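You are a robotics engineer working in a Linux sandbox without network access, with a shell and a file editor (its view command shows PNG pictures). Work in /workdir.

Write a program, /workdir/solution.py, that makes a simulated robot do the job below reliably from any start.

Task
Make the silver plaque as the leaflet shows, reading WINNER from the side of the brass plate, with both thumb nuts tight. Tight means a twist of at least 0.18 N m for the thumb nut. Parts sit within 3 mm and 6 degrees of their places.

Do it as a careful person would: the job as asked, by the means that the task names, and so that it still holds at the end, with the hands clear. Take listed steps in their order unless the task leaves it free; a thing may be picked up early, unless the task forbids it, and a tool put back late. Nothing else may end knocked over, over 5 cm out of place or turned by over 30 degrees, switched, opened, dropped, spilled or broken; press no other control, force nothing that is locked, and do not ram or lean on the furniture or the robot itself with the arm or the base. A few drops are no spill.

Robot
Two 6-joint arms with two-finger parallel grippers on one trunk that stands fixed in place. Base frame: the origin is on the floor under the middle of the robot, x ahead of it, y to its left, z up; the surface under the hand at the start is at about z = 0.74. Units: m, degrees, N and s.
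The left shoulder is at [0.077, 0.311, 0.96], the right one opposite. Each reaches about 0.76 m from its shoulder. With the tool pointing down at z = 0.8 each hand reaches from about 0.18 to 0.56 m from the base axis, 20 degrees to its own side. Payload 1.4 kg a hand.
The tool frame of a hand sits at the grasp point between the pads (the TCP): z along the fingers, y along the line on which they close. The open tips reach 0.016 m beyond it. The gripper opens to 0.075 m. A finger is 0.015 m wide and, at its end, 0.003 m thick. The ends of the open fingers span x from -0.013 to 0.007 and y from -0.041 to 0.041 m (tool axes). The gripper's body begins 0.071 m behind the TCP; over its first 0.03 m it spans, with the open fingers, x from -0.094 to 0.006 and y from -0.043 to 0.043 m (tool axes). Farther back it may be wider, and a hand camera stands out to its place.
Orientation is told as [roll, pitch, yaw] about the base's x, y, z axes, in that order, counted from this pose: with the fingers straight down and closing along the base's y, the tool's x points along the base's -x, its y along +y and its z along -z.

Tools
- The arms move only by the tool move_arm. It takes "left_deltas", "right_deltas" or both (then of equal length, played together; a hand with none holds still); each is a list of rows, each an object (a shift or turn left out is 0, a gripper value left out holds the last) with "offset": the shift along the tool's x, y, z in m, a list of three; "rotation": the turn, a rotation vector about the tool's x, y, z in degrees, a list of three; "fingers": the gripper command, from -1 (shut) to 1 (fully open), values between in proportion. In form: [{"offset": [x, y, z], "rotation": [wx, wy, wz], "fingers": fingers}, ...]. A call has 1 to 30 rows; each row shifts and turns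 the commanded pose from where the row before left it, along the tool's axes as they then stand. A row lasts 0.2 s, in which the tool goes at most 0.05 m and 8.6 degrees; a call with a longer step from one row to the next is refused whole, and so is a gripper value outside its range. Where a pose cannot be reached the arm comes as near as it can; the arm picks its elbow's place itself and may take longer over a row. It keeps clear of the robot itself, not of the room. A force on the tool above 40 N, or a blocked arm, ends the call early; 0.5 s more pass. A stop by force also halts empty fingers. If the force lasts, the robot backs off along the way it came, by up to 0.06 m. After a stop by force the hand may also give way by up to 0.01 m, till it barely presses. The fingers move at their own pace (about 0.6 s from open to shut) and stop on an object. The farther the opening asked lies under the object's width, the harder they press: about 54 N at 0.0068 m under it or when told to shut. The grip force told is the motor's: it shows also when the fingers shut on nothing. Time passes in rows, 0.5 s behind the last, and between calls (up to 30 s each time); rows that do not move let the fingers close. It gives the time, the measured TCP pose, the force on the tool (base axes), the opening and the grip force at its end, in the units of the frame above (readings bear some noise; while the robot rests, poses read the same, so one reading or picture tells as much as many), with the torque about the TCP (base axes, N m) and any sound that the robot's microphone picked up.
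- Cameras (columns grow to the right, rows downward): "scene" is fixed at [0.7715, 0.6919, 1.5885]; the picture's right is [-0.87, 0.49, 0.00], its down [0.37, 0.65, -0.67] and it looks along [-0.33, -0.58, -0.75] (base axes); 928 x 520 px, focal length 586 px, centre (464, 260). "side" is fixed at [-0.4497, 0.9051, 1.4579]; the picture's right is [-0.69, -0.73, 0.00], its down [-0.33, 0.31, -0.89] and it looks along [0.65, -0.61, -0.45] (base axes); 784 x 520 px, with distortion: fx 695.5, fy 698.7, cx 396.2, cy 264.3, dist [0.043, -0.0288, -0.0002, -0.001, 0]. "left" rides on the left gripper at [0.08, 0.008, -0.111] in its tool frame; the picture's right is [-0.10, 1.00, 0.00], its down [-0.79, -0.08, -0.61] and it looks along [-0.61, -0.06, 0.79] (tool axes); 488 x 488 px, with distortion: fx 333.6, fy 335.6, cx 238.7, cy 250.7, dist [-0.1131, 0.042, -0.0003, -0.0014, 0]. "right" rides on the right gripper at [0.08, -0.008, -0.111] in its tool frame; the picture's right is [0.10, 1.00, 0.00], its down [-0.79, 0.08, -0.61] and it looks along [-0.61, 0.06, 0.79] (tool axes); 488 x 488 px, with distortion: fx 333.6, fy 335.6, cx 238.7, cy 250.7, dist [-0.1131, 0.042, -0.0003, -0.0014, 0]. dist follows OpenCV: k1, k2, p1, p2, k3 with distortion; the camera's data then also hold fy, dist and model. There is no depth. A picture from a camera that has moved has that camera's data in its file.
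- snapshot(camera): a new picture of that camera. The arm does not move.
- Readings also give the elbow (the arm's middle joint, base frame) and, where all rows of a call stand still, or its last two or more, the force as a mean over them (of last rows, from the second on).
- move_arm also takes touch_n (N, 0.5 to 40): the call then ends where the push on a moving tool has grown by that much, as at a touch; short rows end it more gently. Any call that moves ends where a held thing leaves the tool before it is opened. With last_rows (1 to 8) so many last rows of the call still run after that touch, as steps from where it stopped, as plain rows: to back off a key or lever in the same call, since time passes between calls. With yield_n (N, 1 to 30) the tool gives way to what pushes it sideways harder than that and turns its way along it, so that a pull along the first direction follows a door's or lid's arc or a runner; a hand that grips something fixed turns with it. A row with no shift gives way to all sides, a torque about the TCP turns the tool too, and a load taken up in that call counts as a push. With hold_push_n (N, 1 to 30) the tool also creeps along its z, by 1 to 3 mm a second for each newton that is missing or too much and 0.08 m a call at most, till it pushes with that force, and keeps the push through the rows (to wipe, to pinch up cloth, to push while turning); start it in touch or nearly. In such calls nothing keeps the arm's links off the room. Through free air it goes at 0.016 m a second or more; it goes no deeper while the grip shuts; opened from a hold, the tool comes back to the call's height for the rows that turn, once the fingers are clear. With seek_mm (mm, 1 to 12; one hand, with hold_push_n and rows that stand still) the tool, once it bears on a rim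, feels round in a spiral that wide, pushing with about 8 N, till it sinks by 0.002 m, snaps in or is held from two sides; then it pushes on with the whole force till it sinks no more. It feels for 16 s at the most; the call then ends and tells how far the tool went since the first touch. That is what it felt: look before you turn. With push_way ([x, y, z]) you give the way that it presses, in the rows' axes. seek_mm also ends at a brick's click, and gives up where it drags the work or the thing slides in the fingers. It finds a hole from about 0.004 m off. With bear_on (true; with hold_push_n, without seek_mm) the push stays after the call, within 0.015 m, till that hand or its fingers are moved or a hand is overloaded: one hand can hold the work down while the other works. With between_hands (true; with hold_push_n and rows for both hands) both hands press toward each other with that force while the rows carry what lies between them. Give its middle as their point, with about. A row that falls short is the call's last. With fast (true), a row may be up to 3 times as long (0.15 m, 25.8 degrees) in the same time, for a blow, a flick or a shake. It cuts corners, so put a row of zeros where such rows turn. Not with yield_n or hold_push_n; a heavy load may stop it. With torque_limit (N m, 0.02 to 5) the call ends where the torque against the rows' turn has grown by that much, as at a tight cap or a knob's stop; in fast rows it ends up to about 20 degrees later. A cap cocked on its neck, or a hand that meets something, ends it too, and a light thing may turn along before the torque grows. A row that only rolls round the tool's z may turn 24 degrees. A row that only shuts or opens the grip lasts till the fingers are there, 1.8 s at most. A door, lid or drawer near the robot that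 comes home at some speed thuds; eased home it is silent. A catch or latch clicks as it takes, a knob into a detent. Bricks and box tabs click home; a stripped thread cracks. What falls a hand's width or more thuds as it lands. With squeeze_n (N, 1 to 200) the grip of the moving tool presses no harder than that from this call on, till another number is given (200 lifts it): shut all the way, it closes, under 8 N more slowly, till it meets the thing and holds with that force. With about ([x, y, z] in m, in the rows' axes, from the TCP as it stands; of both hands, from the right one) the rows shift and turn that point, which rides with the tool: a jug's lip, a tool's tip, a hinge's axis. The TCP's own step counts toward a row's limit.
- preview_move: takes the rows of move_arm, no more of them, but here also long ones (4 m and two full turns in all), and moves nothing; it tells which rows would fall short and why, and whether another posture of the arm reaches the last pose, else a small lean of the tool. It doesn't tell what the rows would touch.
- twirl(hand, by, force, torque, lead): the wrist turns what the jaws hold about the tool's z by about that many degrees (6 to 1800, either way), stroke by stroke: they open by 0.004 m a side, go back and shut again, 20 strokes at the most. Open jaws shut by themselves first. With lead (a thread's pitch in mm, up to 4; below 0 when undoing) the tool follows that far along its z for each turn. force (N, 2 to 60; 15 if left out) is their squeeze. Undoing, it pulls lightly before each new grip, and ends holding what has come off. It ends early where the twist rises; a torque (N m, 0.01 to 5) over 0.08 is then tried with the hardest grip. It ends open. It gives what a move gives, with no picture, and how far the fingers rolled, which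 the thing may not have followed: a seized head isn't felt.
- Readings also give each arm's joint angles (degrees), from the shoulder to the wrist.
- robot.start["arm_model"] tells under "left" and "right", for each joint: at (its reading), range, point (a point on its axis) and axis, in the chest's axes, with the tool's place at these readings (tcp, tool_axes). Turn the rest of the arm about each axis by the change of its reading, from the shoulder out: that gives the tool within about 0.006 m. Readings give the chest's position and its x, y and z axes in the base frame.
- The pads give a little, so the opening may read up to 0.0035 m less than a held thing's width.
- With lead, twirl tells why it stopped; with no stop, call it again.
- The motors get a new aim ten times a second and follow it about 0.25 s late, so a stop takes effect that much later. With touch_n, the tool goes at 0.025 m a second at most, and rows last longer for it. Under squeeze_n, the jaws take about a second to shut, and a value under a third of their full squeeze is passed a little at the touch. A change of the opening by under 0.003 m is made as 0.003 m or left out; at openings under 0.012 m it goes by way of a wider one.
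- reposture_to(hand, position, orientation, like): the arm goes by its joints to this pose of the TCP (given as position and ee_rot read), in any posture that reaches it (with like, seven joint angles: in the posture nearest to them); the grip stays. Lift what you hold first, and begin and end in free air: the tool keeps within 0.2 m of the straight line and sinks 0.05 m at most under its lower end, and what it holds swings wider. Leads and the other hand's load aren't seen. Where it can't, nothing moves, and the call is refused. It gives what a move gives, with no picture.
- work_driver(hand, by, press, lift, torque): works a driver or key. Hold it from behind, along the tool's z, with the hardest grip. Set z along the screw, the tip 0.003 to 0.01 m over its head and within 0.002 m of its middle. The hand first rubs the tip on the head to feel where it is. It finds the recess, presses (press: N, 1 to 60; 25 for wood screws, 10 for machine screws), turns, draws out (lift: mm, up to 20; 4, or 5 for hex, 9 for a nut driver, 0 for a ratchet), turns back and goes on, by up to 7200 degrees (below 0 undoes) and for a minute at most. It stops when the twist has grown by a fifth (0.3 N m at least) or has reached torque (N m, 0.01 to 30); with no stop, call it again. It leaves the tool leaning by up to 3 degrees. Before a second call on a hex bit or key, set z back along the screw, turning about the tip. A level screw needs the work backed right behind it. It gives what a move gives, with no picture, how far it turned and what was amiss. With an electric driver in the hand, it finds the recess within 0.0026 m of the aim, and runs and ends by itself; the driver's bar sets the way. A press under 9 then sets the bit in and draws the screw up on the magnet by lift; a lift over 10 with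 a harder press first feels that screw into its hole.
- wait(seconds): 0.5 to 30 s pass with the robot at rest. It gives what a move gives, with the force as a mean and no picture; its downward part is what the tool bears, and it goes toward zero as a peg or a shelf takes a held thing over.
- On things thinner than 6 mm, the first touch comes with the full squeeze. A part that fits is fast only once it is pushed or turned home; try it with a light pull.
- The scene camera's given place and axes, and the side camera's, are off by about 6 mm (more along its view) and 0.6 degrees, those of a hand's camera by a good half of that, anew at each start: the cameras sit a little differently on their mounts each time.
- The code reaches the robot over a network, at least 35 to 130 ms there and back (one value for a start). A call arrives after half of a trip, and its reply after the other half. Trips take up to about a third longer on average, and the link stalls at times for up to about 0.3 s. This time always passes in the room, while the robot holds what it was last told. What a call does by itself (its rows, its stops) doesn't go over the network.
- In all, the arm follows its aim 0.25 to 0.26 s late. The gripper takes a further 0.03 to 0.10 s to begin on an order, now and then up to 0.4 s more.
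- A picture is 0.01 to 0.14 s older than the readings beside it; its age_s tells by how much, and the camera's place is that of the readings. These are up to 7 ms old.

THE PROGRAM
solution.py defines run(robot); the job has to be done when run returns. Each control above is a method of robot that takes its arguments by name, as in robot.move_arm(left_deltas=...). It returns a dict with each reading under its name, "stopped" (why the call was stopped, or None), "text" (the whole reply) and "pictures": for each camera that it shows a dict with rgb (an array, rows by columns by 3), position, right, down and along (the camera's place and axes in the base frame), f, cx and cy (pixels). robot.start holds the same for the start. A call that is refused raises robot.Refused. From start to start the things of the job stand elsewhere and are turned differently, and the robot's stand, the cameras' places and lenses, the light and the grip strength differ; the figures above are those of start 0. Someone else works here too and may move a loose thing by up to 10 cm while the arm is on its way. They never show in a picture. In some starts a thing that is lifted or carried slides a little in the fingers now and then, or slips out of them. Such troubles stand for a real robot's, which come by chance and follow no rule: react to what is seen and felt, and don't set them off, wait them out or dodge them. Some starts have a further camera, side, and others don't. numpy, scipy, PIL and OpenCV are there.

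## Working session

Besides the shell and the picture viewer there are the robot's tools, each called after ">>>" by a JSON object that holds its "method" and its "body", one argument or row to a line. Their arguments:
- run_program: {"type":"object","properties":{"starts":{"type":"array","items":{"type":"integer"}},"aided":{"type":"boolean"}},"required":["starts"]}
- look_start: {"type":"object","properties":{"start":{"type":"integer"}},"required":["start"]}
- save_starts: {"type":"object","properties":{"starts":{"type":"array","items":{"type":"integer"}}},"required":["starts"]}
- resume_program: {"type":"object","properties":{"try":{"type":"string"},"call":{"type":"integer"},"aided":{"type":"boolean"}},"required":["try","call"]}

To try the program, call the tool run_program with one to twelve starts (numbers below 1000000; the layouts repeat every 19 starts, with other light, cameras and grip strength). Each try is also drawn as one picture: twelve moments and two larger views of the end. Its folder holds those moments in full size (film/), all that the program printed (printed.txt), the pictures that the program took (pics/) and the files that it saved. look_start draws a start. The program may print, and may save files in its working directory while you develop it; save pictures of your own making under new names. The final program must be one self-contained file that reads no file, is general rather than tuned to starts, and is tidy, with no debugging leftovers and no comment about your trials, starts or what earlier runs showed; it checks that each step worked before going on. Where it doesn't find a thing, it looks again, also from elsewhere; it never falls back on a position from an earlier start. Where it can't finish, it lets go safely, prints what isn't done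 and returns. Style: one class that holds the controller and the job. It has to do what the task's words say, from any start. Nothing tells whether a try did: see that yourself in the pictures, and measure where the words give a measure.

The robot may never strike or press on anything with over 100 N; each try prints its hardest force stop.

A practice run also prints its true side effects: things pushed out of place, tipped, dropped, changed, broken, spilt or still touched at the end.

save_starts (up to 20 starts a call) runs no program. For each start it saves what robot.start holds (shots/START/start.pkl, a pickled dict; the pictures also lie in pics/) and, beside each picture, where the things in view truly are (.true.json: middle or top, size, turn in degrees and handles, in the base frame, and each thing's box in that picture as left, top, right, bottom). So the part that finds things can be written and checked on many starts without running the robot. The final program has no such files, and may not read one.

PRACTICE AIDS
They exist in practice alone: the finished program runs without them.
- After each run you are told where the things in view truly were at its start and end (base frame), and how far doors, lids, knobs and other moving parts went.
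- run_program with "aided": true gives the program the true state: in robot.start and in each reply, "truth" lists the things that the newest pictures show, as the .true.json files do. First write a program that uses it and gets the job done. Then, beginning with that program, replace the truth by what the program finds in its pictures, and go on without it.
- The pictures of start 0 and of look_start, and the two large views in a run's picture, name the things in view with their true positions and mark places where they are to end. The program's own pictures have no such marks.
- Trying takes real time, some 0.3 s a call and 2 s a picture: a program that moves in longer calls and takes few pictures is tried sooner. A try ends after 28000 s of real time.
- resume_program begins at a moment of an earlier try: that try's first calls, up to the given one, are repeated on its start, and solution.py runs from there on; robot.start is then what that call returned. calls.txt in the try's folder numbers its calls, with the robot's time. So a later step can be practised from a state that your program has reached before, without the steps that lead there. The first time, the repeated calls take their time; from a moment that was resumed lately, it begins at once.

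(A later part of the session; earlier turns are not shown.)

```bash
cd /workdir; cat src/g_hold.py; cat dev/h.py
```

```text
    # --------------------------------------------------------------- planning

    def reach_costs(self, poses, choices):
        """How awkward each grasp of a thing is, by hand and by pose of the thing."""
        tools = poses[:, None] @ choices.poses
        costs = np.full((2, *tools.shape[:2]), np.inf)
        downward = tools[..., 2, 2] < -0.6
        for k, hand in enumerate(HANDS):
            costs[k, downward] = self.postures(hand, tools[downward])[1]
        return costs + choices.costs / 2

    def room(self, hand, tool, width, ignore):
        """The cost of a grasp for what stands near it, and the opening that suits it."""
        if not np.isfinite(self.postures(hand, np.array([shift(z=HOVER) @ tool, tool @ shift(z=-HOVER)]))[1]).all():
            return np.inf, OPEN
        ignore = [*ignore, *(name for name in self.things if self.root(name))]
        options = []
        for side in (8.5, 6, 4, 2.5):
            clear = self.clearance(hand, [shift(z=3) @ tool], width + 2 * side, ignore, load=False)[0]
            options.append((5 * np.exp(-min(clear, side) / 2) - 0.01 * side if clear > 0.5 else np.inf,
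                            width + 2 * side))
            if clear > side:
                break
        return min(options)

    def plan(self, name, goals, spots=(), choices=None, hands=HANDS):
        """The first move of the cheapest way to bring a thing to one of the goals, or None.

        The thing may be set down at spots on the way, to be taken anew or by the other hand.
        """
        choices = choices or self.things[name].model.grasps
        poses = np.array([self.where(name), *goals, *spots])
        ends = slice(1, 1 + len(goals))
        costs = self.reach_costs(poses, choices)
        costs[[hand not in hands for hand in HANDS]] = np.inf
        costs[:, ends, ~choices.fitting] = np.inf
        useful = np.flatnonzero(np.isfinite(costs).any((0, 1)))
        costs = np.float32(np.concatenate(costs[..., useful], 1))
        ignore = [name, *(other for other, thing in self.things.items() if (thing.parent, thing.kind) == (name, 'nut'))]
        openings = {}
        for _ in range(400 * bool(len(useful))):
            ahead = np.full(len(poses), np.inf, np.float32)
            ahead[ends] = 0
            for _ in range(4 if len(spots) else 1):
                onward = (costs + ahead[:, None]).min(0)
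                ahead[ends.stop:] = REGRASP + (costs[ends.stop:] + onward).min(1, initial=np.inf)
            onward = (costs + ahead[:, None]).min(0)
            total = (costs[0] + onward).min()
            if not np.isfinite(total):
                break
            way = [(0, (costs[0] + onward).argmin())]
            for _ in range(5):
                place = (costs[:, way[-1][1]] + ahead).argmin()
                way.append((place, way[-1][1]))
                if place < ends.stop:
                    break
                way.append((place, (costs[place] + onward).argmin()))
            fresh = [case for case in way if case not in openings]
            for place, column in fresh:
                hand, k = HANDS[column // len(useful)], useful[column % len(useful)]
                cost, openings[place, column] = self.room(hand, poses[place] @ choices.poses[k], choices.widths[k], ignore)
                costs[place, column] += cost
            if not fresh:
                place, column = way[1]
                k = useful[column % len(useful)]
                return SimpleNamespace(hand=HANDS[column // len(useful)], grasp=choices.poses[k], cost=total,
                                       width=choices.widths[k], place=place - 1, final=place < ends.stop,
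                                       opening=openings[way[0]], release=openings[way[1]])
        return None

    def free_spots(self, name):
        """Poses on the bench in which a small part could be set down."""
        shape = self.things[name].model
        grid = np.array([(x, y, 10, 1 / MM) for x in range(-330, 331, 30) for y in range(-75, 196, 30)]) * MM
        others = [other for other in self.things if other not in (name, 'mat') and not self.root(other)]
        planes = self.planes(others, 'bench')
        room = np.min([(planes @ (grid + [0, 0, z * MM, 0]).T).max(1).min(0) for z in (0, 15)], 0)
        turns = [turn('z', yaw) @ rest for rest in shape.rests for yaw in range(0, 360, 45)]
        turns = [shift(z=-carry(pose, shape.points)[:, 2].min() / MM) @ pose for pose in turns]
        return np.array([shift(x / MM, y / MM) @ pose for x, y, _, _ in grid[room > 0.038] for pose in turns])

    # --------------------------------------------------------------- handling

    def gripping(self, hand, width):
        """Whether the fingers press on something of about that width."""
        return abs(self.arms[hand].opening - width + 1) < 3.5 and self.state[f'{hand}_finger_force'] > 5

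    def grip(self, name, moves, squeeze):
        """Shuts the hands on a thing; False if it is no longer there or is not caught."""
        def tools(back):
            return {move.hand: self.where(name) @ move.grasp @ shift(z=-back) for move in moves}

        openings = {move.hand: move.opening for move in moves}
        self.park(*[hand for hand in HANDS if hand not in openings])
        self.travel(tools(HOVER), openings)
        for _ in range(3):
            if not any([self.look(hand).get(name) for hand in openings]) or name not in self.things:
                return False
            if all(np.linalg.norm(gap(self.where(hand), pose)[:2]) < 5 * MM for hand, pose in tools(HOVER).items()):
                break
            self.glide(tools(HOVER))
        if self.glide(tools(0)) and self.settle(tools(0), 1.5):
            self.fingers(dict.fromkeys(openings, 0), squeeze_n=squeeze)
            if all(self.gripping(move.hand, move.width) for move in moves):
                return True
        self.let_go(openings)
        self.loosen(name, spread([2, 2, 0.2], [0.3, 0.3, 2]))
        return False

    def let_go(self, openings):
        """Takes the strain off the hands, opens them and draws them back along their fingers."""
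        for hand in openings:
            self.arms[hand].weight = 0
        self.play({hand: [self.arms[hand].q] for hand in openings})
        self.fingers(openings, squeeze_n=200)
        self.glide({hand: self.where(hand) @ shift(z=-HOVER) for hand in openings}, 8)

    def caught(self, name, move):
        """The tool's pose on a thing that the fingers have centred and squared between them."""
        x, _, z = gap(move.grasp, self.relative(name, move.hand)[0])[:3] / MM
        return move.grasp @ shift(x, 0, z)

    def take(self, name, move):
        """Picks a thing up; from then on it rides on the hand."""
        if not self.grip(name, [move], self.things[name].model.squeeze):
            return False
        arm, thing = self.arms[move.hand], self.things[name]
        thing.origin = self.where(name)
        self.attach(name, move.hand, spread([0.7, 0.5, 0.5], [0.7, 1, 0.7]), inv(self.caught(name, move)))
        arm.weight, arm.width, arm.release = thing.model.weight, move.width, move.opening
        return self.bring(name, shift(z=HOVER) @ self.where(name))

    def holder(self, name, pose):
        """The hand that holds a thing, with the tool's pose that gives the thing this pose."""
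        thing = self.things[name]
        return {thing.parent: pose @ inv(thing.local)}

    def bring(self, name, pose, pace=6, **options):
        """Moves a held thing straight to a pose; False if the arm was stopped or the thing has left it."""
        hand = self.things[name].parent
        return self.glide(self.holder(name, pose), pace, **options) and self.gripping(hand, self.arms[hand].width)

    def convey(self, name, pose):
        """Takes a held thing round all obstacles to hover over a pose; False if it does not arrive in the hand."""
        hand = self.things[name].parent
        return self.travel(self.holder(name, shift(z=HOVER) @ pose)) and self.gripping(hand, self.arms[hand].width)

    def leave(self, name, parent, opening, sigma):
        """Lets go of a held thing where it is."""
        hand = self.things[name].parent
        self.attach(name, parent, sigma)
        self.let_go({hand: opening})
        return self.look(hand).get(name)

"""dev harness: logging, watchdog, checkpoints"""
import re,sys,os,pickle,time,faulthandler,traceback
sys.path.insert(0,'/workdir/dev')
from core import *
np.set_printoptions(precision=1,suppress=True,linewidth=190)
class Spy:
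    def __init__(s,robot): s.r=robot; s.start=robot.start; s.Refused=robot.Refused; s.n=0; s.log=[]; s.truth={}; s.m=None
    def __getattr__(s,name):
        def f(**kw):
            s.n+=1;r=getattr(s.r,name)(**kw)
            for t in r.get('truth') or []: s.truth[t['name']+str(np.round(t.get('centre',[0]),1))]=t
            s.last_truth=r.get('truth')
            s.log.append(dict(n=s.n,kind=name,kw=kw,r={k:v for k,v in r.items() if k not in('pictures',)},aim={h:a.aim.copy() for h,a in s.m.arms.items()}))
            if r.get('stopped'): (print(s.n,name,'STOPPED',r['stopped'][:90]),s.m.say('STOPPED',r['stopped']))
            for l in r['text'].split('\n'):
                if re.search('sound|heard|crack|thud|click',l): s.m.say('SOUND',l);print(s.n,'SOUND',l[:90])
            return r
        return f
class Dev(PlaqueMaker):
    def __init__(s,robot,limit=1500,resume=None):
        faulthandler.dump_traceback_later(limit,exit=True,file=open('watchdog.txt','w'))
        s.t0=time.time();spy=Spy(robot);spy.m=s;os.makedirs('dbg',exist_ok=True)
        if resume:
            d=pickle.load(open(resume,'rb'));spy.n=d.pop('calls');s.__dict__.update(d);s.robot=spy;s.t0=time.time()
            for t in s.things.values(): t.model=MODELS[t.kind]
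            for n,t in s.things.items():
                if len(t.model.edges) and t.kind!='jaws' and t.parent!='base': s.loosen(n,spread([1.5,1.5,.2],[.1,.05,.3]))
            for a in s.arms.values(): a.__dict__.setdefault('weight',0);a.__dict__.setdefault('centre',np.zeros(3))
        else: super().__init__(spy)
    def say(s,*a):
        with open('say.txt','a') as f: print(f'[{s.robot.n} t={s.state["time"]:.0f} r={time.time()-s.t0:.0f}]',*a,file=f)
        if str(a[0]).split()[0] in('RECOVER','TURN','END','LEFT','relocate'): print(f'[{s.robot.n} t={s.state["time"]:.0f} r={time.time()-s.t0:.0f}]',*a,flush=True)
    def dump(s):
        d={k:v for k,v in s.__dict__.items() if k not in('robot','last','marks','things')};d['calls']=s.robot.n
        d['things']={n:SimpleNamespace(**{k:v for k,v in t.__dict__.items() if k!='model'}) for n,t in s.things.items()}
        return d
    def check(s,tag): pickle.dump(s.dump(),open(f'ck_{s.robot.n}.pkl','wb'));s.say('CHECKPOINT',tag)
    def snapshot(s,hand):
        v=super().snapshot(hand);v.n=s.robot.n
        d=s.dump();d['cov']=np.float64(d['cov']);d['view']=(hand,dict(rgb=v.rgb.astype(np.uint8),f=v.lens[0,0],fy=v.lens[1,1],cx=v.lens[0,2],cy=v.lens[1,2],dist=v.dist))
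        d['state']={k:x for k,x in d['state'].items() if k!='pictures'}
        pickle.dump(d,open(f'dbg/{v.n:04d}.pkl','wb'))
        return v
    def track(s,view,name,doubt=None):
        ok=super().track(view,name,doubt)
        if hasattr(view,'n') and s.last is not None: view.__dict__.setdefault('marks',{})[name]=(ok,s.last)
        return ok
    def study(s,view,*a,**k):
        out=super().study(view,*a,**k);s.paint(view);return out
    def paint(s,view):
        im=view.rgb.astype(np.uint8)[...,::-1].copy()
        for n,(ok,r) in getattr(view,'marks',{}).items():
            for u,e,f in zip(r.targets,r.misses,r.found):
                x,y=np.clip(np.round(u).astype(int),0,486);im[y:y+2,x:x+2]=(0,255,0) if f and abs(e)<1 and ok else (255,0,255)
            if 'jaws' not in n: cv2.putText(im,f'{n} {r.share:.2f}/{r.strain:.0f}',tuple(np.clip(np.round(r.targets.mean(0)).astype(int)+[-25,-14],10,440).tolist()),0,.38,(0,255,255) if ok else (0,0,255),1)
        cv2.imwrite(f'dbg/{view.n:04d}.jpg',im)
    def sweep(s,ways,*a,**k):
        ok=super().sweep(ways,*a,**k);targets={h:w[-1] for h,w in ways.items()}
        if getattr(s,'loud',0):
            for h,T in targets.items():
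                W=s.where(h);g=gap(T,W);s.say('glide',h[0],'err',(W[:3,3]-T[:3,3])/MM,g[3:]/DEG,'F',s.state[h+'_contact_force'],'w',round(s.arms[h].opening,1),s.state[h+'_finger_force'],'wt %.1f'%s.arms[h].weight)
        return ok
    def settle(s,T,tol):
        n=s.robot.n;e=super().settle(T,tol);open('settle.txt','a').write(f'{s.robot.n} {s.robot.n-n} {[gap(s.where(h),T[h])[:3]/MM for h in T]}\n');return e
    def finish(s):
        pickle.dump(s.robot.log,open('log.pkl','wb'));s.say('END')
    def report(s):
        for n,t in s.things.items():
            if hasattr(t.model,'middle'):
                T=s.where(n);print('  ',n,t.parent,s.middle(n)/MM,'yaw %.0f tilt %.0f'%(np.degrees(np.arctan2(T[1,0],T[0,0])),tilt_of(T)))
```

```bash
cd /workdir; cat src/h_job.py
```

```text
    # ------------------------------------------------- the base and the strips

    def take_up(self, name, goal, handles):
        """Grips a long thing near both ends, so that it can be brought to a pose on the bench."""
        moves = [self.plan(name, [self.where('bench') @ goal], (), handles[-self.arms[hand].side], [hand])
                 for hand in HANDS]
        if None in moves or not self.grip(name, moves, 50):
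            return False
        self.things[name].origin = self.things[name].local
        for move in moves:
            arm = self.arms[move.hand]
            arm.weight, arm.width, arm.release = self.things[name].model.weight / 2, move.width, move.release
            self.holds[move.hand] = self.relative(name, move.hand)[0] if name == 'base' else self.caught(name, move)
        return True

    def bearers(self, pose):
        """The tools' poses that give the thing in both hands this pose on the bench."""
        return {hand: self.where('bench') @ pose @ hold for hand, hold in self.holds.items()}

    def reckon(self, name):
        """Places the thing that both hands hold by where they are; False if one has lost it."""
        marks = np.eye(3) * 20 * MM
        own = np.vstack([carry(hold, marks) for hold in self.holds.values()])
        seen = np.vstack([carry(self.relative('bench', hand)[0], marks) for hand in self.holds])
        pose = np.eye(4)
        pose[:3, :3] = Rotation.align_vectors(seen - seen.mean(0), own - own.mean(0))[0].as_matrix()
        pose[:3, 3] = seen.mean(0) - pose[:3, :3] @ own.mean(0)
        self.attach(name, 'bench', spread(1, [1.5, 0.3, 0.3]), pose)
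        return all(self.gripping(hand, self.arms[hand].width) for hand in self.holds)

    def bear(self, name, pose, pace=6, **options):
        """Moves a thing with both hands to a pose on the bench."""
        done = self.glide(self.bearers(pose), pace, **options)
        return self.reckon(name) and done

    def heave(self, name, pose):
        """Bears a thing through the air, changing the weight that the hands allow for until it is truly there."""
        for _ in range(5):
            if not self.bear(name, pose):
                return False
            sags = {hand: (tool - self.where(hand))[2, 3] / MM for hand, tool in self.bearers(pose).items()}
            if max(map(abs, sags.values())) < 3.5:
                return True
            for hand, sag in sags.items():
                self.arms[hand].weight = np.clip(self.arms[hand].weight + 0.17 * sag, 0, 9)
        return max(sags.values()) < 6

    def ferry(self, name, goal, height):
        """Lifts the thing that both hands hold to that height, and carries it to above the goal."""
        start, end = level(self.things[name].local, height), level(goal, height)
        return all(self.heave(name, start @ step(gap(start, end) * share))
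                   for share in ((0, 0.5, 1) if name == 'base' else (0, 1)))

    def turn_back(self, name):
        """After a mishap, takes a strip back while a hand still has it, or lowers the base where it is."""
        thing = self.things[name]
        empty = [hand for hand in HANDS if not self.gripping(hand, self.arms[hand].width)]
        self.say('TURN BACK', name, empty)
        for hand in empty:
            self.arms[hand].weight = 0
            self.fingers({hand: self.arms[hand].release})
        if name == 'base':
            way = [level(thing.local, 30)]
        else:
            way = [level(thing.local, 72), level(thing.origin, 72), thing.origin] * (len(empty) < 2)
        for pose in way:
            self.bear(name, pose)

    def set_down(self, name):
        """Lowers the thing that both hands hold till it rests, and lets go; tells whether it is then seen."""
        load = np.mean([arm.weight for arm in self.arms.values()])
        self.glide({hand: self.where(hand) for hand in HANDS}, press=np.array([0.4, 0.9]) * load + 0.3)
        self.reckon(name)
        self.loosen(name, spread([1, 1, 1.5], [0.5, 0.3, 0.3]))
        self.holds = {}
        self.let_go({hand: self.arms[hand].release for hand in HANDS})
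        return all([self.look(hand).get(name) for hand in HANDS]) or self.relocate(name)

    def move_to(self, name, goal, height):
        """One try at carrying a long thing, at that height, to a pose on the bench."""
        nuts = self.fitted('nut') if name == 'base' else []
        if not self.take_up(name, goal, NUT_HANDLES if nuts else self.things[name].model.handles):
            self.relocate(name)
            return False
        for hand, hold in self.holds.items() if nuts else ():
            stud = shift(-self.arms[hand].side * STUD)
            self.holds[hand] = stud @ turn('z', -1) @ inv(stud) @ hold
        if not (self.ferry(name, goal, height) and self.bear(name, shift(z=1.5) @ goal, 4)):
            self.turn_back(name)
        seen = self.set_down(name)
        self.say('moved', name, gap(goal, self.things[name].local) / spread(1, 1))
        return seen and (np.abs(gap(goal, self.things[name].local)) < spread([12, 9, 4], 3)).all()

    def holes(self, name):
        """Where a strip's holes are from the feet of their studs (mm), left and right."""
        ends = np.array([(-STUD, 0, 0), (STUD, 0, 0)])
        return carry(self.relative('base', name)[0], ends * MM) / MM - ends

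    def over_studs(self, holes):
        """The pose on the bench of a strip whose holes are there."""
        holes = np.broadcast_to(holes, (2, 3))
        _, swing, slope = (holes[1] - holes[0]) / (2 * STUD) / DEG
        return self.things['base'].local @ shift(*holes.mean(0)) @ turn('z', swing) @ turn('y', -slope)

    def watch(self, name):
        """Looks at a held thing, which may have slid in the fingers and nudged the base; False if it is not seen."""
        self.loosen(name, spread(0.3, [0.15, 0.4, 0.15]))
        self.loosen('base', spread([0.4, 0.4, 0.05], [0.05, 0.02, 0.1]))
        seen = any([self.look(hand).get(name) for hand in self.holds or [self.root(name)]])
        self.holds = {hand: self.relative(name, hand)[0] for hand in self.holds}
        return seen

    def thread(self, name, height):
        """Rests a held strip on the studs' tips, edges it along until both holes drop on, and lowers it."""
        for _ in range(10):
            if not self.watch(name):
                return False
            holes = self.holes(name)
            self.say('holes', holes.ravel())
            low, off = holes[:, 2:] < 25, np.linalg.norm(holes[:, :2], axis=1, keepdims=True) > 3
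            on = low & ~off
            if on.all():
                return self.bear(name, self.over_studs([0, 0, height + 1]), 4)
            if (low & off).any():
                self.bear(name, self.over_studs(np.where(on, holes, holes * [1, 1, 0] + [0, 0, 36])))
            below = self.over_studs([0, 0, 21])
            done = self.bear(name, self.over_studs(np.where(on, [0, 0, 21], [0, 0, 34])), 4) \
                and self.bear(name, below, 4, press=0.4) and self.edge_in(self.bearers(below), 3.5, 6)
            if not (self.reckon(name) and done):
                return False
        return False

    def fit_strip(self, name):
        """One try at putting a strip over the studs; once there, it counts as a part of the base."""
        count = STRIPS.index(name)
        base = self.things['base']
        goal = base.local @ shift(z=count * STRIP)
        if np.abs(self.holes(name) - [0, 0, count * STRIP]).max() > 3:
            if not self.take_up(name, goal, self.things[name].model.handles):
                self.relocate(name)
                return False
            if not (self.ferry(name, goal, base.local[2, 3] / MM + 38) and self.thread(name, count * STRIP)):
                self.turn_back(name)
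            seen = self.set_down(name)
            self.say('seated', self.holes(name).ravel())
            if not seen or np.abs(self.holes(name) - [0, 0, count * STRIP]).max() > 3:
                return False
        self.forget(name)
        base.kind = f'base {count + 1}'
        base.model = MODELS[base.kind]
        return True

    # ----------------------------------------------------- the nuts and tiles

    def fitted(self, *kinds):
        return [name for name, thing in self.things.items() if thing.parent == 'base' and thing.kind in kinds]

    def fetch(self, name, goals):
        """Brings a small part to hover over one of the goals on the base; gives the last move, or None."""
        for _ in range(6):
            self.square_up(name)
            move = self.plan(name, self.where('base') @ goals)
            if move is None or move.cost > REGRASP + 2:
                spots = self.free_spots(name)
                move = self.plan(name, self.where('base') @ goals, self.where('bench') @ spots)
            self.say('fetch', name, self.middle(name) / MM, 'tilt %.0f' % tilt_of(self.where(name)), move and (move.hand, bool(move.final), round(float(move.cost), 1), move.opening))
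            if move is None or not self.take(name, move):
                return None
            parent, move.goal = ('base', goals[move.place]) if move.final else ('bench', spots[move.place - len(goals)])
            if not (self.convey(name, self.where(parent) @ move.goal) and self.watch(name)):
                return None
            if move.final:
                return move
            if not (self.bring(name, self.where('bench') @ shift(z=0.5) @ move.goal, 4, press=0.5)
                    and self.leave(name, None, move.release, spread([2, 2, 0.7], [2, 2, 4]))):
                return None
        return None

    def square_up(self, name):
        """A nut looks alike all round: turns its frame so that its y lies level."""
        thing = self.things[name]
        if thing.kind == 'nut':
            up = self.where(name)[2, :3]
            self.attach(name, None, spread(2, 3), thing.local @ turn('z', np.arctan2(-up[1], -up[0]) / DEG))

    def recover(self, name):
        """After a failed try, puts the part back if it is still held, and forgets it so that it is sought afresh."""
        hand = self.root(name)
        self.say('RECOVER', name, hand, hand and self.arms[hand].opening)
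        if hand and self.gripping(hand, self.arms[hand].width):
            origin = self.things[name].origin
            if self.bring(name, shift(z=HOVER) @ self.where(name)) and self.convey(name, origin):
                self.bring(name, shift(z=0.5) @ origin, 4, press=0.5)
        self.missed = self.middle(name)
        self.forget(name)
        if hand:
            self.let_go({hand: self.arms[hand].release})

    def fit_part(self, kind, x, fit):
        """One try at finding a part and fitting it at that place along the base."""
        name = self.find(kind, (self.where('base') @ shift(x))[:3, 3])
        if name is None:
            return False
        if fit(name, x):
            return True
        self.recover(name)
        return False

    def fit_nut(self, name, x):
        """Sets a nut on the stud at x and screws it tight."""
        move = self.fetch(name, np.array([shift(x, 0, 2 * STRIP) @ turn('z', yaw) for yaw in range(0, 360, 30)]))
        if move is None:
            return False

        def over(height):
            return self.where('base') @ shift(z=height) @ move.goal

        for _ in range(8):
            if not (self.bring(name, over(18), 4) and self.watch(name) and self.bring(name, over(6), 4, press=0.4)
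                    and self.edge_in(self.holder(name, over(6)), 3.5, 7) and self.watch(name)):
                return False
            miss = gap(move.goal, self.relative('base', name)[0])[:3] / MM
            self.say('nut', miss)
            if miss[2] < 10.3 and np.hypot(*miss[:2]) < 3:
                self.attach(name, 'base', spread([0.3, 0.3, 1], [0.5, 0.5, 0]), shift(x, 0, 2 * STRIP + miss[2]))
                self.arms[move.hand].weight = 0
                done = self.screw(name, move.hand)
                self.let_go({move.hand: 46})
                return done
            if miss[2] < 14:
                self.bring(name, shift(z=18 - miss[2]) @ self.where(name))
        return False

    def stroke(self, name, hand):
        """The longest clockwise sweep of the tool round a nut that the arm can make, as poses on the nut."""
        poses = np.array([shift(z=14.5) @ grip_pose(-yaw, 0) for yaw in range(0, 720, 15)])
        costs = self.postures(hand, self.where(name) @ poses)[1]
        best = max(np.split(np.arange(len(poses)), np.flatnonzero(costs > 1.6)), key=len)[1:]
        return poses[best[:len(best) - (len(best) - 1) % 2]]

    def screw(self, name, hand):
        """Runs a held nut down in strokes with a light grip, which slips once the nut is down; then tightens it."""
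        poses = self.stroke(name, hand)
        height, unseen = np.inf, 0
        for _ in range(26):
            nut = self.where(name)
            here = np.argmin([np.linalg.norm(gap(self.where(hand), nut @ pose)[3:]) for pose in poses])
            if here < len(poses) - 1:
                self.sweep({hand: nut @ poses[here + 1:]}, press=1, fast=True)
            arm = self.arms[hand]; note = ((arm.aim - arm.q)[5] / DEG, self.state[f'{hand}_torque'][2], *gap(nut @ poses[-1], self.where(hand))[:3] / MM)
            self.fingers({hand: 52}, squeeze_n=200)
            here = np.argmin([np.linalg.norm(gap(self.where(hand), nut @ pose)[3:]) for pose in poses])
            self.sweep({hand: nut @ poses[np.linspace(here, 0, 2 + here * 2 // 3).round().astype(int)[1:]]}, fast=True)
            self.loosen('base', spread([1.5, 1.5, 0.05], [0.05, 0.02, 0.4]))
            self.loosen(name, spread([0.1, 0.1, 0.7], [0.2, 0.2, 0]))
            unseen = 0 if self.look(hand).get(name) else unseen + 1
            local = self.things[name].local
            before, height = height, local[2, 3] / MM - 2 * STRIP
            self.say('stroke', len(poses), np.array(note), 'seen', not unseen, 'nut', gap(np.eye(4), local)[:5] / spread(1, 1)[:5], 'base', (gap(np.eye(4), self.things['base'].local) / spread(1, 1))[[0, 1, 5]])
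            if unseen > 1 or tilt_of(local) > 12 or np.hypot(abs(local[0, 3]) / MM - STUD, local[1, 3] / MM) > 5:
                return False
            self.settle({hand: self.where(name) @ poses[0]}, 2)
            if (height < 1.5 or (height < 3.5 and before - height < 0.3)) and self.tighten(name, hand):
                return True
            self.fingers({hand: 0}, squeeze_n=10)
        return False

    def tighten(self, name, hand):
        """Twists a nut on in small steps with a firm grip; True once the wrist bends enough against it."""
        arm = self.arms[hand]
        self.fingers({hand: 0}, squeeze_n=50)
        nut, hold = self.where(name), self.relative(name, hand)[0]
        for count in range(1, 25):
            if not (self.gripping(hand, 27) and self.sweep({hand: [nut @ turn('z', -1.2 * count) @ hold]}, press=0.1)):
                break
            twist = (arm.q - arm.aim)[5] * STIFFNESS[5]
            self.say('   twist %.2f' % twist, 'turned %.1f' % (gap(nut @ hold, self.where(hand))[5] / DEG), self.state[f'{hand}_torque'], self.state[f'{hand}_contact_force'], round(arm.opening, 1))
            if twist > TWIST:
                return True
            if count > 3 and twist < 0.4 * TWIST:
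                break
        return False

    def fit_tile(self, name, x):
        """Dips a tile's lowest corner into the window at x and edges it into the window's corner, where it sinks."""
        yaws = (0, 180) if self.things[name].kind in ('I', 'N', 'star') else (0,)
        move = self.fetch(name, np.array([shift(x, 0, STRIP) @ turn('z', yaw) for yaw in yaws]))
        if move is None:
            return False
        side = -self.arms[move.hand].side

        def dipped(inset, height):
            return self.where('base') @ shift(x + side * (13.5 - inset), inset - 15.5, 2 * STRIP + height) \
                @ turn('y', side * 6) @ turn('x', 5) @ shift(-13 * side, 15) @ turn('z', yaws[move.place])

        def miss():
            return gap(move.goal, self.relative('base', name)[0])

        for _ in range(8):
            if not (self.bring(name, dipped(3, 6), 4) and self.watch(name)):
                return False
            if not (self.bring(name, dipped(3, -7), 4, press=0.3)
                    and self.edge_in(self.holder(name, dipped(-1.5, -7)), 2, 4) and self.watch(name)):
                return False
            self.say('tile', miss() / spread(1, 1))
            if miss()[2] < 6.3 * MM and np.abs(miss()[:2]).max() < 2.5 * MM:
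                self.bring(name, self.where('base') @ move.goal, 3, press=1)
                self.say('tile down', miss() / spread(1, 1))
                if miss()[2] < 4.5 * MM:
                    break
            self.bring(name, shift(z=10) @ self.where(name))
        else:
            return False
        seen = self.leave(name, 'base', move.release, spread([0.7, 0.7, 2], [3, 3, 1]))
        self.say('tile in', seen, miss() / spread(1, 1))
        if not seen or (np.abs(miss()) > spread(2.5, 4.5)).any():
            return False
        self.attach(name, 'base', spread([0.3, 0.3, 0.2], [0.3, 0.3, 0.7]), move.goal)
        return True

    # ---------------------------------------------------------------- the job

    def steps(self):
        """The job as (what it does, one try at it), in the leaflet's order."""
        home = level(self.things['base'].local, 24)
        yield 'moving the backing aside', \
            lambda: self.move_to('backing', self.things['window'].local @ shift(0, -4, STRIP), 36)
        yield 'lifting the base onto the rest', partial(self.move_to, 'base', shift(0, FAR, 34), 50)
        for name in STRIPS:
            yield f'fitting the {name} strip', partial(self.fit_strip, name)
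        yield 'bringing the base forward', partial(self.move_to, 'base', shift(0, NEAR, 34), 50)
        for end, side in zip(ENDS, HANDS):
            yield f'tightening the {side} nut', partial(self.fit_part, 'nut', end * STUD, self.fit_nut)
        for window, kind in TILES.items():
            yield f'fitting {kind} in window {window + 1}', \
                partial(self.fit_part, kind, (window - 3.5) * PITCH, self.fit_tile)
        yield 'putting the plaque back in its place', partial(self.move_to, 'base', home, 50)

    def make(self):
        """Does the job; gives what is left undone."""
        self.calibrate()
        self.survey()
        self.say(self.loose())
        steps = list(self.steps())
        for k, (title, attempt) in enumerate(steps):
            self.say('STEP', title)
            if not any(attempt() for _ in range(5)):
                return [title for title, _ in steps[k:]]
            self.check(title)
        self.park(*HANDS)
        return []
```

```bash
cd /workdir; cat src/d_vision.py; cat dev/build.sh; cat dev/ed.py; cat solution.py; ls tmp/src_017 runs
```

```text
    # ---------------------------------------------------------- edge fitting

    @staticmethod
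    def make_view(hand, picture):
        """A picture with one image for each colour that edges are sought in."""
        rgb = np.float32(picture['rgb'])
        r, g, b = np.moveaxis(rgb, 2, 0)
        layers = [r - np.maximum(g, b), rgb.min(2), b - (r + g) / 2, r, g - b - np.abs(r - g) / 2, r - g, rgb]
        lens = np.array([[picture['f'], 0, picture['cx']], [0, picture['fy'], picture['cy']], [0, 0, 1]])
        return SimpleNamespace(hand=hand, camera=f'{hand} camera', rgb=rgb, lens=lens, soft={},
                               dist=np.array(picture['dist'], float), size=np.array(rgb.shape[1::-1]),
                               layers=[np.ascontiguousarray(np.maximum(layer, 0)) for layer in layers])

    @staticmethod
    def project(view, points):
        x, y = np.moveaxis(points[..., :2] / np.maximum(points[..., 2:], 1e-3), -1, 0)
        k1, k2, p1, p2 = view.dist[:4]
        square = np.minimum(x * x + y * y, 2)
        gain = 1 + k1 * square + k2 * square ** 2
        bent = np.stack([x * gain + 2 * p1 * x * y + p2 * (square + 2 * x * x),
                         y * gain + 2 * p2 * x * y + p1 * (square + 2 * y * y)], -1)
        return bent * np.diag(view.lens)[:2] + view.lens[:2, 2]

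    def back_project(self, view, pixels, height):
        """The points at this height in the base frame that the pixels show."""
        rays = cv2.undistortPoints(np.array(pixels, float).reshape(-1, 1, 2), view.lens, view.dist)[:, 0]
        camera = self.where(view.camera)
        rays = np.c_[rays, np.ones(len(rays))] @ camera[:3, :3].T
        return camera[:3, 3] + rays * (height - camera[2, 3]) / np.minimum(rays[:, 2:], -0.02)

    @staticmethod
    def hidden(points, planes, margin=0.0, skin=3 * MM):
        """Which points the solids hide from the origin; a margin makes the solids larger."""
        if not len(planes) or not len(points):
            return np.zeros(len(points), bool)
        slope = np.einsum('nk,hpk->nhp', points, planes[..., :3]) + 1e-12
        crossing = (margin - planes[..., 3]) / slope
        enter = np.where(slope < 0, crossing, 0).max(2)
        leave = np.where(slope > 0, crossing, np.inf).min(2)
        return (enter < np.minimum(leave, 1 - skin / np.linalg.norm(points, axis=1, keepdims=True))).any(1)

    def blockers(self, view, name=None):
        """The solids of the hands, and those of all else but the named thing, in the camera's frame."""
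        hands = [other for other, thing in self.things.items() if thing.kind in ('palm', 'finger -1', 'finger 1')]
        others = [other for other, thing in self.things.items() if other not in (name, *hands) and thing.kind != 'guard']
        return self.planes(hands, view.camera), self.planes(others, view.camera)

    def trace(self, view, edges, pose):
        """Edge samples in the camera's frame, their pixels, and their outward normals in the picture."""
        points, along = carry(pose, edges[:, :3]), edges[:, 3:6] @ pose[:3, :3].T
        points = points + unit(np.cross(points, along)) * edges[:, 12:13]
        pixels = self.project(view, points)
        tangents = unit(self.project(view, points + 0.1 * MM * along) - pixels)
        return points, pixels, tangents[:, ::-1] * [-1, 1]

    @staticmethod
    def slopes(view, pose, points, normals):
        """How far the pixels go along the normals for a step of the pose."""
        depth = points[:, 2:]
        pull = np.c_[normals, -(normals * points[:, :2]).sum(1, keepdims=True) / depth] * view.lens[0, 0] / depth
        return np.c_[pull @ pose[:3, :3], np.cross(points - pose[:3, 3], pull) @ pose[:3, :3]]

    def visible(self, view, shape, pose, blockers):
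        """The edge samples that the picture should show."""
        edges = shape.edges
        points, pixels, _ = self.trace(view, edges, pose)
        sight = unit(points) @ pose[:3, :3]
        seen, unseen = edges[:, 6:9], edges[:, 9:12]
        shown = (points[:, 2] > 0.03) & (pixels > 5).all(1) & (pixels < view.size - 6).all(1)
        shown &= (sight * seen).sum(1) <= -0.2 * np.abs(seen).max(1)
        shown &= (sight * unseen).sum(1) >= 0.1 * np.abs(unseen).max(1)
        for planes, margin in ((shape.solids @ inv(pose), -0.6 * MM), (blockers[0], 0.3 * MM), (blockers[1], 0)):
            shown[shown] = ~self.hidden(points[shown], planes, margin)
        return edges[shown]

    @staticmethod
    def contrast(colour, inside, outside):
        """How much two values differ, as a share of their level, in the way that an edge should."""
        if colour == ANY:
            return np.linalg.norm(inside - outside, axis=-1) / (np.maximum(inside, outside).max(-1) + 30)
        return (inside - outside) / (np.maximum(inside, outside) + 12)

    def hunt(self, view, edges, pose, cov):
        """The pose that suits the picture best among ever closer random tries."""
        root = np.linalg.cholesky(cov + 1e-14 * np.eye(6))
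        edges = edges[::len(edges) // 100 + 1]
        best, scale = np.zeros(6), 1.25
        for _ in range(5):
            now = pose @ step(root @ best)
            points, pixels, normals = self.trace(view, edges, now)
            moves = np.stack([self.slopes(view, now, points, np.tile(axis, (len(edges), 1))) @ root
                              for axis in np.eye(2)], 1)
            blur = scale * np.sqrt((moves ** 2).sum((1, 2)).mean())
            if blur < 1.5:
                break
            tries = self.random.normal(size=(int(np.clip(8 * blur ** 2, 300, 9000)), 6)) * scale
            tries[0] = 0
            spots = np.float32(pixels + (tries @ moves.reshape(-1, 6).T).reshape(len(tries), -1, 2))
            reach = int(np.clip(blur / 6, 2, 5))
            score = -0.004 * len(edges) * ((best + tries) ** 2).sum(1)
            for colour in np.unique(edges[:, 13]).astype(int):
                if (colour, reach) not in view.soft:
                    view.soft[colour, reach] = cv2.GaussianBlur(view.layers[colour], (0, 0), reach / 2)
                chosen = edges[:, 13] == colour
                sides = [lookup(view.soft[colour, reach], spots[:, chosen] + way * reach * normals[chosen])
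                         for way in (-1, 1)]
                score += np.minimum(self.contrast(colour, *sides), 0.35 if colour == ANY else 0.7).sum(1)
            best, scale = best + tries[score.argmax()], scale * 0.4
        return pose @ step(root @ best)

    def seek_edges(self, view, edges, pose, radius):
        """Where the picture has each edge within a radius of pixels, and whether it has it at all."""
        _, pixels, normals = self.trace(view, edges, pose)
        offsets = np.arange(-radius - 2.5, radius + 2.6, 0.5)
        lines = pixels[:, None] + normals[:, None] * offsets[:, None]
        offsets, found = offsets[5:-5], np.zeros(len(edges), bool)
        for colour in np.unique(edges[:, 13]).astype(int):
            chosen = np.flatnonzero(edges[:, 13] == colour)
            along = (normals[chosen, ::-1] * [0.7, -0.7])[:, None]
            profile = sum(lookup(view.layers[colour], lines[chosen] + k * along) for k in (-1, 0, 1)) / 3
            drop = profile[:, :-2] - profile[:, 2:]
            drop = np.linalg.norm(drop, axis=-1) if colour == ANY else np.maximum(drop, 0)
            wide = self.contrast(colour, profile[:, 1:-9], profile[:, 9:-1])
            peak = (drop[:, 4:-4] * np.clip(wide, 0, 0.5) * np.exp(-0.7 * (offsets / radius) ** 2)).argmax(1)
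            rows = np.arange(len(chosen))
            near = drop[rows[:, None], peak[:, None] + np.arange(9)]
            weights = np.maximum(near - 0.3 * near[:, 4:5], 0)
            place = offsets[peak] + weights @ np.linspace(-2, 2, 9) / (weights.sum(1) + 1e-9)
            pixels[chosen] += normals[chosen] * (place - EDGE_BLOOM[colour])[:, None]
            found[chosen] = (near[:, 4] > 3) & (wide[rows, peak] > (0.1 if colour == ANY else 0.25))
        return pixels, normals, found

    def fit(self, view, shape, expected, cov, blockers):
        """Fits a model to the picture; None if too little of it is in sight."""
        edges = self.visible(view, shape, expected, blockers)
        if len(edges) < 14:
            return None
        pose = self.hunt(view, edges, expected, cov)
        prior = np.linalg.inv(cov + np.diag(spread(0.02, 0.005) ** 2))
        edges = self.visible(view, shape, pose, blockers)
        if len(edges) < 14:
            return None
        for radius in (4, 3, 2, 2):
            targets, normals, found = self.seek_edges(view, edges, pose, radius)
            for _ in range(3):
                points, pixels, _ = self.trace(view, edges, pose)
                misses = ((pixels - targets) * normals).sum(1)
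                slopes = self.slopes(view, pose, points, normals)
                weights = found / (1 + (misses / (0.3 * radius)) ** 2) / (0.3 ** 2 * max(1, found.sum() / 30))
                information, gradient = slopes.T * weights @ slopes, slopes.T * weights @ misses
                moved = gap(expected, pose)
                pose = pose @ step(-np.linalg.solve(information + prior, gradient + prior @ moved))
        good = found & (np.abs(misses) < 1)
        outline = good[edges[:, 13] == BLUE]
        share = min(good.mean(), outline.mean() + 0.15) if len(outline) > 12 else good.mean()
        return SimpleNamespace(pose=pose, information=information, pull=information @ moved - gradient,
                               share=share, count=good.sum(), strain=moved @ prior @ moved,
                               edges=edges, targets=targets, normals=normals, misses=misses, found=found)

    def track(self, view, name, doubt=None):
        """Corrects the filter by a thing's look: True if seen, False if missing, None if out of sight."""
        thing = self.things[name]
        expected, jacobian = self.relative(view.camera, name)
        blockers = self.blockers(view, name)
        if thing.kind == 'jaws':
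            blockers = blockers[0][:0], blockers[1][:0]
        cov = jacobian @ self.cov @ jacobian.T + (0 if doubt is None else turned(doubt, thing.local))
        result = self.last = self.fit(view, thing.model, expected, cov, blockers)
        if result is None:
            return None
        if result.share < (0.5 if doubt is None else 0.6) or result.count < 12 or result.strain > 35:
            return False
        if thing.kind in STROKES and len(result.edges) > 0.7 * len(thing.model.edges):
            likeness = self.likeness(view, result.pose)
            if list(STROKES)[likeness.argmax()] != thing.kind:
                return False
        if doubt is not None:
            thing.local = thing.local @ inv(expected) @ result.pose
            self.loosen(name, doubt)
            return self.track(view, name)
        self.update(jacobian, result.information, result.pull)
        return True

cd /workdir/src; cat [a-z]_*.py > ../dev/core.py
def sub(p,*pairs):
    s=open(p).read()
    for a,b in pairs:
        assert a in s,(p,a)
        s=s.replace(a,b)
    open(p,'w').write(s)
def between(p,a,b,new):
    s=open(p).read();i=s.index(a);j=s.index(b,i+1) if b else len(s)
    open(p,'w').write(s[:i]+new+s[j:])
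import sys; sys.path.insert(0,'/workdir/dev')
from h import *
def run(robot):
    m=Dev(robot,2700)
    try: m.say('LEFT',m.make())
    except Exception: traceback.print_exc(file=sys.stdout)
    m.finish()
runs:
002_start0
003_start0
004_start0
004_start10
004_start5
005_start2
005_start5
006_start0
007_start0
008_start10
008_start17
008_start23
008_start8
009_start23
010_start23
011_start23
012_start23
013_start0
014_start23
015_start23
016_start2
017_start2
017_start5
018_start27
018_start5
019_start27
020_start17
020_start5

tmp/src_017:
a_head.py
b_shapes.py
c_core.py
d_vision.py
e_find.py
f_move.py
g_hold.py
h_job.py
```

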